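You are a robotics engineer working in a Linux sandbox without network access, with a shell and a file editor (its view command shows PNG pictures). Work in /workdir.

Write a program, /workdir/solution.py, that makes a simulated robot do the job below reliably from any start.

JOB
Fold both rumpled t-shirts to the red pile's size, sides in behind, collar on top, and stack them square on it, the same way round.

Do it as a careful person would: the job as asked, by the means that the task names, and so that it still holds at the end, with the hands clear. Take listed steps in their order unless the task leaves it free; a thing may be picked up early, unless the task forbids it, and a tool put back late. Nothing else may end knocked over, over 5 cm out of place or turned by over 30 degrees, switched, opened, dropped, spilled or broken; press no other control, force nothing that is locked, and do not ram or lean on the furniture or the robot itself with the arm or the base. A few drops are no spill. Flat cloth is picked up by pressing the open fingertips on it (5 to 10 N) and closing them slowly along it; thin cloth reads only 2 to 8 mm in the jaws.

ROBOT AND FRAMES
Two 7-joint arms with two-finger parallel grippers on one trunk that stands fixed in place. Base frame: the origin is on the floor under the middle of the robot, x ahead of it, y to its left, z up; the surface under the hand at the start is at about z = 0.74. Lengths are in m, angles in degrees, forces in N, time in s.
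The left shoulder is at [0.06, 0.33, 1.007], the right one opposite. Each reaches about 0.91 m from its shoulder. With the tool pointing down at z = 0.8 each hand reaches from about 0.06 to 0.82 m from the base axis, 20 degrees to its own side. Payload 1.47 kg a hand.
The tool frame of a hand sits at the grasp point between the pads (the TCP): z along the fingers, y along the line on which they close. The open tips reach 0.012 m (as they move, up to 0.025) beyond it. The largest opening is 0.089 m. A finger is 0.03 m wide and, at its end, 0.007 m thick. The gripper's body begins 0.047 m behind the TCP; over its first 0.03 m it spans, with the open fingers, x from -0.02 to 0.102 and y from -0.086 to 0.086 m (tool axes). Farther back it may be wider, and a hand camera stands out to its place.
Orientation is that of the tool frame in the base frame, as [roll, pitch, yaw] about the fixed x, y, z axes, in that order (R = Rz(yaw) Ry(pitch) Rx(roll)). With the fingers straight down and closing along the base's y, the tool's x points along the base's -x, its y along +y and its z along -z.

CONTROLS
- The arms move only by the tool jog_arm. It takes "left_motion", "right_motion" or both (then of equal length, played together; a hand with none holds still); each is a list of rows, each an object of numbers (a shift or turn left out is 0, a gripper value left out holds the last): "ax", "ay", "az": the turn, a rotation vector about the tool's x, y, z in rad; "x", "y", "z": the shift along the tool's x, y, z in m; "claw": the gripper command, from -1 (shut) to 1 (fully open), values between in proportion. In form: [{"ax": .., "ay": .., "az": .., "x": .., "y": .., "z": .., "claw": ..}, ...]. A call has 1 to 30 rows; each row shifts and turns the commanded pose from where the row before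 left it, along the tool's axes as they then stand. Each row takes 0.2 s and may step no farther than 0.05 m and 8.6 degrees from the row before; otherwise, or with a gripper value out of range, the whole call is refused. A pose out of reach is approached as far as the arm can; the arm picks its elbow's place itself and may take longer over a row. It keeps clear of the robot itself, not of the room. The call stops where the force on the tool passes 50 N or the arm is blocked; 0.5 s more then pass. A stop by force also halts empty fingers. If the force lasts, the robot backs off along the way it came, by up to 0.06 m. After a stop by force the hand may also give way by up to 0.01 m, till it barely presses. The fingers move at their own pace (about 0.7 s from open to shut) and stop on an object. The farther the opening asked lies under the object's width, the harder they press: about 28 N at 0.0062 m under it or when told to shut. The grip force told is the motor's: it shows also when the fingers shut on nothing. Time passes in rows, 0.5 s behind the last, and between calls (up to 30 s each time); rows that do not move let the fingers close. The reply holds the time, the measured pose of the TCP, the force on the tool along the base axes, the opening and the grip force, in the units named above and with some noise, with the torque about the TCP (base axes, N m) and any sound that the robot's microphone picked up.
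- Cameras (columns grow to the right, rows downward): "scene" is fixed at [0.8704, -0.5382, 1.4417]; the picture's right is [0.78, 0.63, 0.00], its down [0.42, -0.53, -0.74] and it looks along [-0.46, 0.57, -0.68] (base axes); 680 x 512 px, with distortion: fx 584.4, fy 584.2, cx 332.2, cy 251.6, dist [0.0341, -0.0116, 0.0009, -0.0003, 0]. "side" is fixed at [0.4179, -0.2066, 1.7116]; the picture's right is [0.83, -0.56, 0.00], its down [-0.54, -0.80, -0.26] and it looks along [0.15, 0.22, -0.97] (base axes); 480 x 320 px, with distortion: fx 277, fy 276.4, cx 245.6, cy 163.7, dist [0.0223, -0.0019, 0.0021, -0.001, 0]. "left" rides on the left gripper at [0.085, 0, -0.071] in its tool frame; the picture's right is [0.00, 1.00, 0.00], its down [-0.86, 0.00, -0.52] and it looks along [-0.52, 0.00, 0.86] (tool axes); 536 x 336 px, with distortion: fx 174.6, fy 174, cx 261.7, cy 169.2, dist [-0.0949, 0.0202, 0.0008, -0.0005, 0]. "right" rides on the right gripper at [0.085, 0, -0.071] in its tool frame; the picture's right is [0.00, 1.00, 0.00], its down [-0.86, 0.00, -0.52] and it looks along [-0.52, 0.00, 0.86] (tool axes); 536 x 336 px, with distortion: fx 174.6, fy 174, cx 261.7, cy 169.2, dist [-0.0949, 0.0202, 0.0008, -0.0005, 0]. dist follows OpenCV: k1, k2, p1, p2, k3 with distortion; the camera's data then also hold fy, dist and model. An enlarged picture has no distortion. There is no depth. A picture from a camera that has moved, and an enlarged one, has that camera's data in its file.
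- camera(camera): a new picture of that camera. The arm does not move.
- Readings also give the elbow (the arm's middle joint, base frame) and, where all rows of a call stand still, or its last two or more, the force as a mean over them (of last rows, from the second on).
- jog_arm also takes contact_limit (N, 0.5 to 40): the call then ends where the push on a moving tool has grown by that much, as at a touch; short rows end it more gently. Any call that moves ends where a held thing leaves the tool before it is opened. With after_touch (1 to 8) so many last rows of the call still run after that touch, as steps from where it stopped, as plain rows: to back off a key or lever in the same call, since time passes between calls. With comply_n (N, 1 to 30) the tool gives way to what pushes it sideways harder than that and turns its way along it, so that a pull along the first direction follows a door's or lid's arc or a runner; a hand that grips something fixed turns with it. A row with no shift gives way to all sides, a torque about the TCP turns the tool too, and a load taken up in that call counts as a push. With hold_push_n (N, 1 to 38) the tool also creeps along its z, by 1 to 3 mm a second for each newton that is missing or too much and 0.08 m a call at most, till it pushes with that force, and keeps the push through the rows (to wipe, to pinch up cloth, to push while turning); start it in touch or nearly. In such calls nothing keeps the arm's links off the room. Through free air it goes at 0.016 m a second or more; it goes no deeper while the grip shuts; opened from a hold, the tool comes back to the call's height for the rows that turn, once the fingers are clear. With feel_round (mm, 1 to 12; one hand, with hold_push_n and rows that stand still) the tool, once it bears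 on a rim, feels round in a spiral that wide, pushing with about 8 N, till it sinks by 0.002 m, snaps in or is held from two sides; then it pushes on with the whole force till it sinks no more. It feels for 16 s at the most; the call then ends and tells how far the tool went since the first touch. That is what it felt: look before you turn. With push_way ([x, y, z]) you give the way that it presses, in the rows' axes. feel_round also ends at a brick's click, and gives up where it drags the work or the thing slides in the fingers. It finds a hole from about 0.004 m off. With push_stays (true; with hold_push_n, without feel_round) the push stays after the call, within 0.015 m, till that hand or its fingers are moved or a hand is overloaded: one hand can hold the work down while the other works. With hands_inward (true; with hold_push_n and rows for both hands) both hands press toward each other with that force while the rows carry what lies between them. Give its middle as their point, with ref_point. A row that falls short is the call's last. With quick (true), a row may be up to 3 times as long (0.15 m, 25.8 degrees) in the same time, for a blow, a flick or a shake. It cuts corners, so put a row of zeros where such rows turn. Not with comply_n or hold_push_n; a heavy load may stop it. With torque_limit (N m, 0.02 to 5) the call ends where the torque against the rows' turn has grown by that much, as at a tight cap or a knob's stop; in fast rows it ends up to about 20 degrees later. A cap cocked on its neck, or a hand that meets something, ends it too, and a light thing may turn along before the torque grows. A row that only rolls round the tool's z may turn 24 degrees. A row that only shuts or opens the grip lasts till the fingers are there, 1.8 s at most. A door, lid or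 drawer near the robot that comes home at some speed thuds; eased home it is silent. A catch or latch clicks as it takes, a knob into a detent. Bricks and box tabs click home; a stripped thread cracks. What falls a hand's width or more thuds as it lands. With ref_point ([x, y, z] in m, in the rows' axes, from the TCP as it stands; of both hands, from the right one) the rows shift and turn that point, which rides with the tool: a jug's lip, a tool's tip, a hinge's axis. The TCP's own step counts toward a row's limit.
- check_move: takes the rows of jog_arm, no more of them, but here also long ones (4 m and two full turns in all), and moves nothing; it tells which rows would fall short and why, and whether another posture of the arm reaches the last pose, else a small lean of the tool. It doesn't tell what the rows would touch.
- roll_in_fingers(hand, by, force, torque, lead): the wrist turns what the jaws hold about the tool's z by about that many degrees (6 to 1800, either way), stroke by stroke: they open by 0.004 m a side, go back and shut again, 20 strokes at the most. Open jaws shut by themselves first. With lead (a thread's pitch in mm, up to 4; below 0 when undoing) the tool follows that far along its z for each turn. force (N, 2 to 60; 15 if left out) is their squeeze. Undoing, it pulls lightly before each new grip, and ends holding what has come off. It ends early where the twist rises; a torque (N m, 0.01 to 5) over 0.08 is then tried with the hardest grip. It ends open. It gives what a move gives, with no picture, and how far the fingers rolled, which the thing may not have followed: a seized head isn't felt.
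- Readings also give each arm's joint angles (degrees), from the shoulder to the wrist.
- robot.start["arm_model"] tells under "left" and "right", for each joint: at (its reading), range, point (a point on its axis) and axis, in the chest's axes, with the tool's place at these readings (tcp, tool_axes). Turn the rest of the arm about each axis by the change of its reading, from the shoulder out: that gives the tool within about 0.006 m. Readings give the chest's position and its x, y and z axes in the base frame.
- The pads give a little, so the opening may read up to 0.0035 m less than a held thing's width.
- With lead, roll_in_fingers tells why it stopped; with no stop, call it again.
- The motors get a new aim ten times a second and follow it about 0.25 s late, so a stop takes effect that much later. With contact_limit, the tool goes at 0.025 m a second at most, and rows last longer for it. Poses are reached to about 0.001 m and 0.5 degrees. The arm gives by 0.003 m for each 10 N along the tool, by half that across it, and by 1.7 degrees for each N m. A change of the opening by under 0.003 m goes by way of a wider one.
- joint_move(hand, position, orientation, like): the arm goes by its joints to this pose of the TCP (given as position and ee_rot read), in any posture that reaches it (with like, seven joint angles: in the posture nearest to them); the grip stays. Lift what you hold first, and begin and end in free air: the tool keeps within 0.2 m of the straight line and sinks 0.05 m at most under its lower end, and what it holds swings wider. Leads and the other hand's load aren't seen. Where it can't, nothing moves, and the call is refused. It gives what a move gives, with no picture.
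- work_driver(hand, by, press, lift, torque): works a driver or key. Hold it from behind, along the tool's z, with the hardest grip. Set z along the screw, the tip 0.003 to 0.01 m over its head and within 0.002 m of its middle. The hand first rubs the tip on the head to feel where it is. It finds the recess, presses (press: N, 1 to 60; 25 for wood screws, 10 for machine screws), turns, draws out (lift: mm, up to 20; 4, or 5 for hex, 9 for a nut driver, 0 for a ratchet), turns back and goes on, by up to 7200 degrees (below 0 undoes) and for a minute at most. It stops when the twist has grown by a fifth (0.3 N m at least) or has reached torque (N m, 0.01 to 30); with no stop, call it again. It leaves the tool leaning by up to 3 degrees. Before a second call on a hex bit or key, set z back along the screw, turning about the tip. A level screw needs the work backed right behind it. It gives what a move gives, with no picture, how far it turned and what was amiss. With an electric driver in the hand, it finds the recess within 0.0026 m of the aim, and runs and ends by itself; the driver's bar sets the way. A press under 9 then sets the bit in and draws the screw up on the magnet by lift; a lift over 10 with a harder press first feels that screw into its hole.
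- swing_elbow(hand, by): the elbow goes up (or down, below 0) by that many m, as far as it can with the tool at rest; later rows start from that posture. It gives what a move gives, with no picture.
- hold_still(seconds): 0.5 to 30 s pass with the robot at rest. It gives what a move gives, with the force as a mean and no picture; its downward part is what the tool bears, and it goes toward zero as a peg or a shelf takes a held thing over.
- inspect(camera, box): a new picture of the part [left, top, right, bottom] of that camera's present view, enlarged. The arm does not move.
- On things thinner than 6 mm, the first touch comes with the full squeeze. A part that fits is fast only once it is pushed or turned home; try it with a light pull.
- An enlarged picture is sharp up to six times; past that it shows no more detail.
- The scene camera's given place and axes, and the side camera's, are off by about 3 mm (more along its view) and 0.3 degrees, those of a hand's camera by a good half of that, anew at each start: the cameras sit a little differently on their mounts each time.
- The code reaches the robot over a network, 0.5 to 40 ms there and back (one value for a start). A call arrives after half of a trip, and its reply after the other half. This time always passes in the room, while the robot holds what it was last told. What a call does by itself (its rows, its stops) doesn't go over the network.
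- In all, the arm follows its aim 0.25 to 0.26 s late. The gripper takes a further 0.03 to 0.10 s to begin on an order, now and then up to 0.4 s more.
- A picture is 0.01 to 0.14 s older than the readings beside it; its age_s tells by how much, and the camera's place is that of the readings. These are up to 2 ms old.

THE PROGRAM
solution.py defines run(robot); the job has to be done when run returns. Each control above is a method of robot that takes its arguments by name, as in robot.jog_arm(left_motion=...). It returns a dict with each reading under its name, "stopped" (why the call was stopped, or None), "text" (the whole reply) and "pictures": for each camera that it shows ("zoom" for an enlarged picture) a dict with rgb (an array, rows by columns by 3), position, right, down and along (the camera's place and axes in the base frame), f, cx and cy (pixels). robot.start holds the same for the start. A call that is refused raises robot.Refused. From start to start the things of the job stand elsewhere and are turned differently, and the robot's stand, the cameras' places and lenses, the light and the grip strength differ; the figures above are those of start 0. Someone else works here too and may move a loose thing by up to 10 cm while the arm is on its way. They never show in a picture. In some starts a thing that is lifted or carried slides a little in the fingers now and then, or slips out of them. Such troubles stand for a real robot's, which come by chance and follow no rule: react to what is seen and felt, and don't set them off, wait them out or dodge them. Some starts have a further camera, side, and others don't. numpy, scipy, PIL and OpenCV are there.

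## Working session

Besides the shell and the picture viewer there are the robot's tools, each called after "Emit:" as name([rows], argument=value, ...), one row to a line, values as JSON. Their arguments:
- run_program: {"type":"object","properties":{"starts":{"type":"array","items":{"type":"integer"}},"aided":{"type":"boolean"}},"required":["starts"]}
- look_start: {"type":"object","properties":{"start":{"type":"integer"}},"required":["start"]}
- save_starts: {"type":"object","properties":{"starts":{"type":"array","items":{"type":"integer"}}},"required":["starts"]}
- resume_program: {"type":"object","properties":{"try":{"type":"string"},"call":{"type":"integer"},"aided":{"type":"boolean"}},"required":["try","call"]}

Start 0 reads:
t: 0.0
left_position: [0.4217, 0.1909, 1.0497]
left_ee_rot: [180.0, 0.0, -180.0]
left_contact_force: [-0.6, 0.2, 0.2]
left_torque: [0.01, -0.04, -0.03]
left_width: 0.0891
left_grip_force: 0.0
left_joint angles: [38.8, -18.5, -15.1, 121.4, -4.9, 76.6, -154.5]
left_elbow: [0.0319, 0.369, 1.3032]
right_position: [0.4429, -0.1346, 1.0075]
right_ee_rot: [180.0, 0.0, 180.0]
right_contact_force: [-0.9, 0.1, 0.3]
right_torque: [0.01, 0.0, -0.03]
right_width: 0.0892
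right_grip_force: 0.0
right_joint angles: [60.9, -10.6, -31.5, 119.9, -5.9, 69.3, -148.0]
right_elbow: [0.0798, -0.3531, 1.3038]
chest position: [-0.0001, 0.0001, 1.0068]
chest axes: [[1.0, -0.0002, 0.0], [0.0002, 1.0, 0.0], [0.0, 0.0, 1.0]]
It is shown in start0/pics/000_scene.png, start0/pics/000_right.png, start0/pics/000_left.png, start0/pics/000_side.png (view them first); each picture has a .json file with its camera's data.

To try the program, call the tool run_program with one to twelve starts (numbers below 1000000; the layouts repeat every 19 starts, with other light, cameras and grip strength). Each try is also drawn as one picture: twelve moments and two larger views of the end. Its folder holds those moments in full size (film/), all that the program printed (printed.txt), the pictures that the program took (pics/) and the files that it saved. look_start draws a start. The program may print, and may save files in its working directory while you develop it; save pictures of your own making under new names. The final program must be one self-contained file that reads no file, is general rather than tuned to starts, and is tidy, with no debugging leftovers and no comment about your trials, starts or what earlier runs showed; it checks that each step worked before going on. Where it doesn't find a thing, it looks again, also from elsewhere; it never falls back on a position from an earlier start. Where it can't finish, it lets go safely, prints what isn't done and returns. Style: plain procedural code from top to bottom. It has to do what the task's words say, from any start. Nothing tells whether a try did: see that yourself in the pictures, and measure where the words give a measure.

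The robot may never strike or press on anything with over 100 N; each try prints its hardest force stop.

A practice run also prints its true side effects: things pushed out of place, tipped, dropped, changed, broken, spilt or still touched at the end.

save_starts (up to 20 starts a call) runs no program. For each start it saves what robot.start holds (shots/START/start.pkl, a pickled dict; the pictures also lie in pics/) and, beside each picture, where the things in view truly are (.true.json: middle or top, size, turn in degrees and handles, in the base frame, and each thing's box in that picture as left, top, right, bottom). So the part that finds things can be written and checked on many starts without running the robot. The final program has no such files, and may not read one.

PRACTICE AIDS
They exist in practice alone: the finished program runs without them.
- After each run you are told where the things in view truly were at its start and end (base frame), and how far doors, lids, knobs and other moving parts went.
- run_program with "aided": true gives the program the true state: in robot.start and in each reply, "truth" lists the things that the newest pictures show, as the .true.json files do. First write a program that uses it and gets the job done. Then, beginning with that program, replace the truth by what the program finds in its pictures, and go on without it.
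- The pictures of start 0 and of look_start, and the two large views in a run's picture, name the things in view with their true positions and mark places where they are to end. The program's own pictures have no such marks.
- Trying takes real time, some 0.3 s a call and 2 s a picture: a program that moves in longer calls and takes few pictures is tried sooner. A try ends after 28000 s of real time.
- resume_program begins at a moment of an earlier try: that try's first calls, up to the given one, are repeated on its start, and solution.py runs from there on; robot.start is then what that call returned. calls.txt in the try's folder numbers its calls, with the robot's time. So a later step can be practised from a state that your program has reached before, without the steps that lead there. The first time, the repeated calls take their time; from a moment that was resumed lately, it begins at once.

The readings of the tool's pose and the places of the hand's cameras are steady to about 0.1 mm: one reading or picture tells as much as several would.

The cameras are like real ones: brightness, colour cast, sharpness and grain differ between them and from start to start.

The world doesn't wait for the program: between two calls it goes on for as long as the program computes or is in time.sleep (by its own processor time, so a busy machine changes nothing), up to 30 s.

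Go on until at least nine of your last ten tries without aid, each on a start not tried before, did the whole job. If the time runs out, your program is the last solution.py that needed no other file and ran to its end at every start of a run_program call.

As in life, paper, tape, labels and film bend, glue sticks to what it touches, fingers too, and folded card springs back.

```bash
cd /workdir; ls -laR . | head -50; cat start0/pics/*.json; nproc; free -g; python3 -c "import numpy, scipy, cv2, PIL, sys; print(sys.version, numpy.__version__, scipy.__version__, cv2.__version__, PIL.__version__)"
```

```text
.:
total 16
drwxr-xr-x  4 agent agent 4096 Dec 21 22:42 .
drwxr-xr-x 22 root  root  4096 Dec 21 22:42 ..
drwxr-xr-x  2 agent agent 4096 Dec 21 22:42 pics
drwxr-xr-x  3 agent agent 4096 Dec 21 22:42 start0

./pics:
total 8
drwxr-xr-x 2 agent agent 4096 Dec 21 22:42 .
drwxr-xr-x 4 agent agent 4096 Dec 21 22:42 ..

./start0:
total 12
drwxr-xr-x 3 agent agent 4096 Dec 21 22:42 .
drwxr-xr-x 4 agent agent 4096 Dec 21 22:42 ..
drwxr-xr-x 2 agent agent 4096 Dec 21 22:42 pics

./start0/pics:
total 1092
drwxr-xr-x 2 agent agent   4096 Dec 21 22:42 .
drwxr-xr-x 3 agent agent   4096 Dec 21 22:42 ..
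-rw-r--r-- 1 agent agent    271 Jan  1  1970 000_left.json
-rw-r--r-- 1 agent agent 205115 Jan  1  1970 000_left.png
-rw-r--r-- 1 agent agent    271 Jan  1  1970 000_right.json
-rw-r--r-- 1 agent agent 218013 Jan  1  1970 000_right.png
-rw-r--r-- 1 agent agent    277 Jan  1  1970 000_scene.json
-rw-r--r-- 1 agent agent 459933 Jan  1  1970 000_scene.png
-rw-r--r-- 1 agent agent    276 Jan  1  1970 000_side.json
-rw-r--r-- 1 agent agent 199761 Jan  1  1970 000_side.png
{"position": [0.3358, 0.1916, 1.1213], "right": [-0.0004, 1.0, -0.0002], "down": [0.857, 0.0004, 0.5152], "along": [0.5152, -0.0, -0.857], "f": 174.6, "cx": 261.7, "cy": 169.2, "fy": 174.0, "dist": [-0.0949, 0.0202, 0.0008, -0.0005, 0], "model": "radial", "age_s": 0.022}{"position": [0.3573, -0.1338, 1.0784], "right": [-0.0006, 1.0, -0.0002], "down": [0.857, 0.0005, 0.5153], "along": [0.5153, 0.0, -0.857], "f": 174.6, "cx": 261.7, "cy": 169.2, "fy": 174.0, "dist": [-0.0949, 0.0202, 0.0008, -0.0005, 0], "model": "radial", "age_s": 0.043}{"position": [0.8704, -0.5382, 1.4417], "right": [0.7776, 0.6288, 0.0], "down": [0.4248, -0.5253, -0.7373], "along": [-0.4636, 0.5733, -0.6755], "f": 584.4, "cx": 332.2, "cy": 251.6, "fy": 584.2, "dist": [0.0341, -0.0116, 0.0009, -0.0003, 0], "model": "radial", "age_s": 0.031}{"position": [0.4179, -0.2066, 1.7116], "right": [0.831, -0.5563, 0.0], "down": [-0.5369, -0.8021, -0.2613], "along": [0.1454, 0.2172, -0.9652], "f": 277.0, "cx": 245.6, "cy": 163.7, "fy": 276.4, "dist": [0.0223, -0.0019, 0.0021, -0.001, 0], "model": "radial", "age_s": 0.042}2
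               total        used        free      shared  buff/cache   available
Mem:               3           0           3           0           0           3
Swap:              0           0           0
3.13.15 (main, Aug  5 2026, 12:25:43) [GCC 15.3.0] 2.3.5 1.16.1 4.12.0 12.3.0
```

View /workdir/start0/pics/000_scene.png

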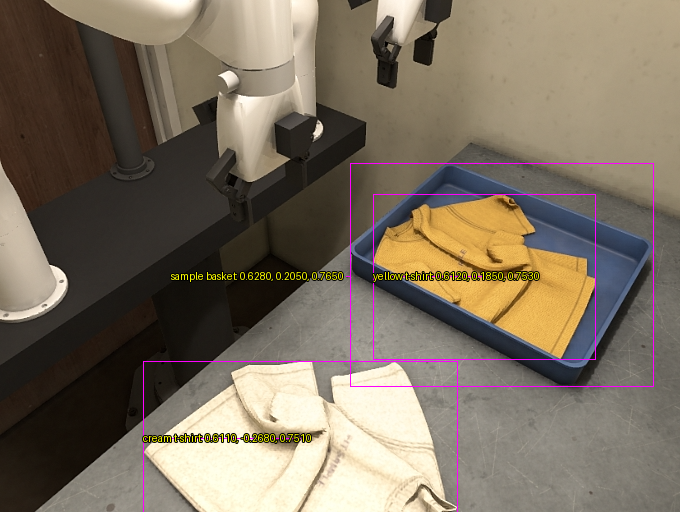

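View /workdir/start0/pics/000_side.png

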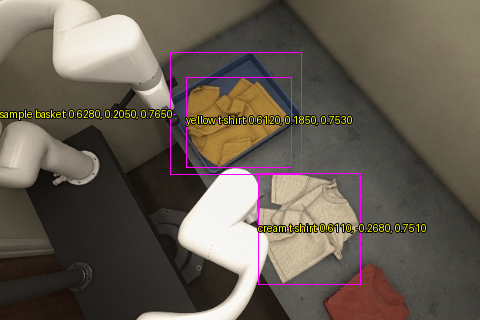

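View /workdir/start0/pics/000_left.png

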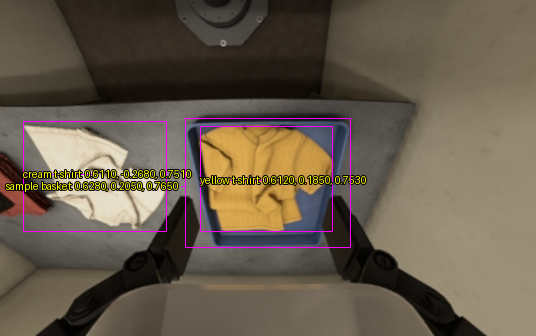

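View /workdir/start0/pics/000_right.png

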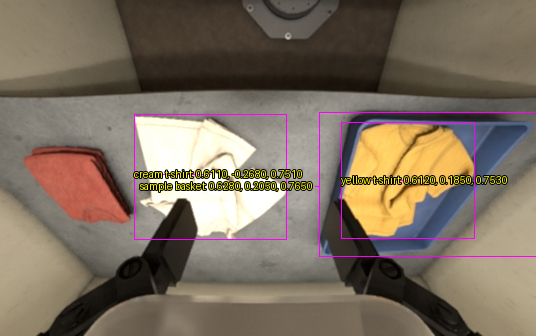

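Emit:
save_starts(starts=[0,1,2,3,4,5,6,7,8,9,10,11,12,13,14,15,16,17,18])

```text
shots/0: start.pkl, pics/000_scene.true.json, pics/000_right.true.json, pics/000_left.true.json, pics/000_side.true.json
shots/1: start.pkl, pics/000_scene.true.json, pics/000_right.true.json, pics/000_left.true.json, pics/000_side.true.json
shots/2: start.pkl, pics/000_scene.true.json, pics/000_right.true.json, pics/000_left.true.json, pics/000_side.true.json
shots/3: start.pkl, pics/000_scene.true.json, pics/000_right.true.json, pics/000_left.true.json, pics/000_side.true.json
shots/4: start.pkl, pics/000_scene.true.json, pics/000_right.true.json, pics/000_left.true.json, pics/000_side.true.json
shots/5: start.pkl, pics/000_scene.true.json, pics/000_right.true.json, pics/000_left.true.json, pics/000_side.true.json
shots/6: start.pkl, pics/000_scene.true.json, pics/000_right.true.json, pics/000_left.true.json, pics/000_side.true.json
shots/7: start.pkl, pics/000_scene.true.json, pics/000_right.true.json, pics/000_left.true.json, pics/000_side.true.json
shots/8: start.pkl, pics/000_scene.true.json, pics/000_right.true.json, pics/000_left.true.json, pics/000_side.true.json
shots/9: start.pkl, pics/000_scene.true.json, pics/000_right.true.json, pics/000_left.true.json, pics/000_side.true.json
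shots/10: start.pkl, pics/000_scene.true.json, pics/000_right.true.json, pics/000_left.true.json, pics/000_side.true.json
shots/11: start.pkl, pics/000_scene.true.json, pics/000_right.true.json, pics/000_left.true.json, pics/000_side.true.json
shots/12: start.pkl, pics/000_scene.true.json, pics/000_right.true.json, pics/000_left.true.json, pics/000_side.true.json
shots/13: start.pkl, pics/000_scene.true.json, pics/000_right.true.json, pics/000_left.true.json, pics/000_side.true.json
shots/14: start.pkl, pics/000_scene.true.json, pics/000_right.true.json, pics/000_left.true.json, pics/000_side.true.json
shots/15: start.pkl, pics/000_scene.true.json, pics/000_right.true.json, pics/000_left.true.json, pics/000_side.true.json
shots/16: start.pkl, pics/000_scene.true.json, pics/000_right.true.json, pics/000_left.true.json, pics/000_side.true.json
shots/17: start.pkl, pics/000_scene.true.json, pics/000_right.true.json, pics/000_left.true.json, pics/000_side.true.json
shots/18: start.pkl, pics/000_scene.true.json, pics/000_right.true.json, pics/000_left.true.json, pics/000_side.true.json
```

Emit:
look_start(start=1)

```text
t: 0.0
left_position: [0.4746, 0.3501, 0.9858]
left_ee_rot: [-179.9, 0.1, 179.9]
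left_contact_force: [0.6, 0.2, 0.2]
left_torque: [-0.02, 0.0, 0.02]
left_width: 0.0887
left_grip_force: 0.0
left_joint angles: [-57.6, -17.9, 49.7, 125.3, 14.9, 67.1, 164.7]
left_elbow: [0.0633, 0.2599, 1.2959]
right_position: [0.4617, -0.033, 1.0254]
right_ee_rot: [180.0, 0.0, -180.0]
right_contact_force: [0.8, -0.7, -0.6]
right_torque: [0.04, -0.02, -0.03]
right_width: 0.0887
right_grip_force: 0.1
right_joint angles: [27.7, 4.1, 9.2, 102.5, -0.7, 73.4, -143.0]
right_elbow: [0.1199, -0.2887, 1.2987]
chest position: [0.0, 0.0001, 1.0071]
chest axes: [[1.0, -0.0002, 0.0], [0.0002, 1.0, 0.0], [0.0, 0.0, 1.0]]
pictures: runs/002_start1/pics/000_scene.png, runs/002_start1/pics/000_right.png, runs/002_start1/pics/000_left.png, runs/002_start1/pics/000_side.png
```

```bash
cd /workdir; ls shots/0 shots/0/pics; cat shots/0/pics/000_side.true.json; echo; cat shots/0/pics/000_right.true.json; python3 -c "
import pickle
d=pickle.load(open('shots/0/start.pkl','rb'))
for k,v in d.items():
    if k=='pictures':
        for c,p in v.items(): print(c,{a:(b if a!='rgb' else b.shape) for a,b in p.items()})
    else: print(k,':',v)
"
```

```text
shots/0:
pics
start.pkl

shots/0/pics:
000_left.json
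000_left.png
000_left.true.json
000_right.json
000_right.png
000_right.true.json
000_scene.json
000_scene.png
000_scene.true.json
000_side.json
000_side.png
000_side.true.json
{"time_s": 0.0, "things": [{"name": "yellow t-shirt", "centre": [0.612, 0.185, 0.753], "corners": [[0.794, 0.06, 0.747], [0.741, 0.316, 0.747], [0.523, 0.354, 0.75], [0.473, 0.052, 0.753]], "top_z": 0.787, "box": [186, 77, 291, 167]}, {"name": "cream t-shirt", "centre": [0.611, -0.268, 0.751], "corners": [[0.785, -0.208, 0.757], [0.511, -0.145, 0.742], [0.436, -0.388, 0.743], [0.756, -0.385, 0.748]], "top_z": 0.795, "box": [258, 173, 360, 284]}, {"name": "sample basket", "centre": [0.628, 0.205, 0.765], "size": [0.33, 0.39, 0.05], "yaw": -89.0, "tilt": 0, "foot_top_z": [0.74, 0.79], "box": [170, 52, 301, 174]}]}
{"time_s": 0.0, "things": [{"name": "yellow t-shirt", "centre": [0.612, 0.185, 0.753], "corners": [[0.794, 0.06, 0.747], [0.741, 0.316, 0.747], [0.523, 0.354, 0.75], [0.473, 0.052, 0.753]], "top_z": 0.787, "box": [341, 122, 474, 238]}, {"name": "cream t-shirt", "centre": [0.611, -0.268, 0.751], "corners": [[0.785, -0.208, 0.757], [0.511, -0.145, 0.742], [0.436, -0.388, 0.743], [0.756, -0.385, 0.748]], "top_z": 0.795, "box": [134, 114, 286, 239]}, {"name": "sample basket", "centre": [0.628, 0.205, 0.765], "size": [0.33, 0.39, 0.05], "yaw": -89.0, "tilt": 0, "foot_top_z": [0.74, 0.79], "box": [319, 112, 536, 256]}]}stopped : None
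text : t: 0.0
left_position: [0.4217, 0.1909, 1.0497]
left_ee_rot: [180.0, 0.0, -180.0]
left_contact_force: [-0.6, 0.2, 0.2]
left_torque: [0.01, -0.04, -0.03]
left_width: 0.0891
left_grip_force: 0.0
left_joint angles: [38.8, -18.5, -15.1, 121.4, -4.9, 76.6, -154.5]
left_elbow: [0.0319, 0.369, 1.3032]
right_position: [0.4429, -0.1346, 1.0075]
right_ee_rot: [180.0, 0.0, 180.0]
right_contact_force: [-0.9, 0.1, 0.3]
right_torque: [0.01, 0.0, -0.03]
right_width: 0.0892
right_grip_force: 0.0
right_joint angles: [60.9, -10.6, -31.5, 119.9, -5.9, 69.3, -148.0]
right_elbow: [0.0798, -0.3531, 1.3038]
chest position: [-0.0001, 0.0001, 1.0068]
chest axes: [[1.0, -0.0002, 0.0], [0.0002, 1.0, 0.0], [0.0, 0.0, 1.0]]
t : 0.0
left_position : [0.4217, 0.1909, 1.0497]
left_ee_rot : [180.0, 0.0, -180.0]
left_contact_force : [-0.6, 0.2, 0.2]
left_torque : [0.01, -0.04, -0.03]
left_width : 0.0891
left_grip_force : 0.0
left_joint angles : [38.8, -18.5, -15.1, 121.4, -4.9, 76.6, -154.5]
left_elbow : [0.0319, 0.369, 1.3032]
right_position : [0.4429, -0.1346, 1.0075]
right_ee_rot : [180.0, 0.0, 180.0]
right_contact_force : [-0.9, 0.1, 0.3]
right_torque : [0.01, 0.0, -0.03]
right_width : 0.0892
right_grip_force : 0.0
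right_joint angles : [60.9, -10.6, -31.5, 119.9, -5.9, 69.3, -148.0]
right_elbow : [0.0798, -0.3531, 1.3038]
chest position : [-0.0001, 0.0001, 1.0068]
chest axes : [[1.0, -0.0002, 0.0], [0.0002, 1.0, 0.0], [0.0, 0.0, 1.0]]
scene {'position': array([ 0.8704, -0.5382,  1.4417]), 'right': array([0.7776, 0.6288, 0.    ]), 'down': array([ 0.4248, -0.5253, -0.7373]), 'along': array([-0.4636,  0.5733, -0.6755]), 'f': 584.4, 'cx': 332.2, 'cy': 251.6, 'fy': 584.2, 'dist': array([ 0.0341, -0.0116,  0.0009, -0.0003,  0.    ]), 'model': 'radial', 'age_s': 0.031, 'rgb': (512, 680, 3)}
right {'position': array([ 0.3573, -0.1338,  1.0784]), 'right': array([-6.e-04,  1.e+00, -2.e-04]), 'down': array([8.570e-01, 5.000e-04, 5.153e-01]), 'along': array([ 0.5153,  0.    , -0.857 ]), 'f': 174.6, 'cx': 261.7, 'cy': 169.2, 'fy': 174.0, 'dist': array([-0.0949,  0.0202,  0.0008, -0.0005,  0.    ]), 'model': 'radial', 'age_s': 0.043, 'rgb': (336, 536, 3)}
left {'position': array([0.3358, 0.1916, 1.1213]), 'right': array([-4.e-04,  1.e+00, -2.e-04]), 'down': array([8.570e-01, 4.000e-04, 5.152e-01]), 'along': array([ 0.5152, -0.    , -0.857 ]), 'f': 174.6, 'cx': 261.7, 'cy': 169.2, 'fy': 174.0, 'dist': array([-0.0949,  0.0202,  0.0008, -0.0005,  0.    ]), 'model': 'radial', 'age_s': 0.022, 'rgb': (336, 536, 3)}
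side {'position': array([ 0.4179, -0.2066,  1.7116]), 'right': array([ 0.831 , -0.5563,  0.    ]), 'down': array([-0.5369, -0.8021, -0.2613]), 'along': array([ 0.1454,  0.2172, -0.9652]), 'f': 277.0, 'cx': 245.6, 'cy': 163.7, 'fy': 276.4, 'dist': array([ 0.0223, -0.0019,  0.0021, -0.001 ,  0.    ]), 'model': 'radial', 'age_s': 0.042, 'rgb': (320, 480, 3)}
arm_model : {'left': {'at': [38.75, -18.55, -15.12, 121.41, -4.89, 76.59, -154.48], 'range': [[-175.0, 175.0], [-116.0, 118.0], [-175.0, 175.0], [-3.0, 181.0], [-175.0, 175.0], [-95.0, 178.0], [-175.0, 175.0]], 'point': [[0.06, 0.33, 0.0], [0.06, 0.33, 0.0], [-0.0127, 0.3883, 0.2778], [0.0334, 0.3689, 0.2939], [0.353, 0.2236, 0.2896], [0.353, 0.2236, 0.2896], [0.4216, 0.1909, 0.1926]], 'axis': [[0.0, 0.0, -1.0], [0.626, 0.7798, 0.0], [0.2481, -0.1991, -0.9481], [0.4115, 0.9076, -0.083], [-0.8778, 0.4191, 0.2319], [0.4309, 0.9024, 0.0], [0.0, 0.0, 1.0]], 'slides': [False, False, False, False, False, False, False], 'tcp': [0.4216, 0.1909, 0.0428], 'tool_axes': [[-1.0, 0.0001, 0.0], [0.0001, 1.0, 0.0], [0.0, 0.0, -1.0]]}, 'right': {'at': [60.92, -10.6, -31.49, 119.87, -5.9, 69.3, -148.03], 'range': [[-175.0, 175.0], [-116.0, 118.0], [-175.0, 175.0], [-3.0, 181.0], [-175.0, 175.0], [-95.0, 178.0], [-175.0, 175.0]], 'point': [[0.06, -0.33, 0.0], [0.06, -0.33, 0.0], [0.0338, -0.3771, 0.288], [0.0791, -0.352, 0.2962], [0.3783, -0.1748, 0.2473], [0.3783, -0.1748, 0.2473], [0.4428, -0.1346, 0.1503]], 'axis': [[0.0, 0.0, 1.0], [-0.8739, 0.4861, 0.0], [-0.0895, -0.1608, 0.9829], [-0.4956, 0.8632, 0.0961], [0.7937, 0.4951, -0.3534], [-0.5292, 0.8485, 0.0], [0.0, 0.0, -1.0]], 'slides': [False, False, False, False, False, False, False], 'tcp': [0.4428, -0.1346, 0.0005], 'tool_axes': [[-1.0, 0.0002, 0.0], [0.0002, 1.0, 0.0], [0.0, 0.0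, -1.0]]}}
```

```bash
cd /workdir; mkdir -p tmp; cat > tmp/mont.py <<'E'
import sys, cv2, numpy as np
def mont(files, cols, out, scale=1.0, labels=None):
    ims=[cv2.imread(f) if isinstance(f,str) else f for f in files]
    ims=[i if i is not None else np.zeros((10,10,3),np.uint8) for i in ims]
    ims=[cv2.resize(i,None,fx=scale,fy=scale,interpolation=cv2.INTER_AREA if scale<1 else cv2.INTER_CUBIC) for i in ims]
    h=max(i.shape[0] for i in ims); w=max(i.shape[1] for i in ims)
    rows=(len(ims)+cols-1)//cols
    M=np.zeros((rows*h,cols*w,3),np.uint8)
    for k,i in enumerate(ims):
        r,c=divmod(k,cols); M[r*h:r*h+i.shape[0],c*w:c*w+i.shape[1]]=i
        if labels: cv2.putText(M,str(labels[k]),(c*w+5,r*h+20),cv2.FONT_HERSHEY_SIMPLEX,0.6,(0,255,0),2)
    cv2.imwrite(out,M)
E
python3 -c "
import sys; sys.path.insert(0,'tmp')
from mont import mont
for cam in ['right','side','scene','left']:
    mont([f'shots/{i}/pics/000_{cam}.png' for i in range(19)],4,f'tmp/all_{cam}.png',0.9 if cam!='scene' else 0.7,list(range(19)))
"
```

```text
(no output)
```

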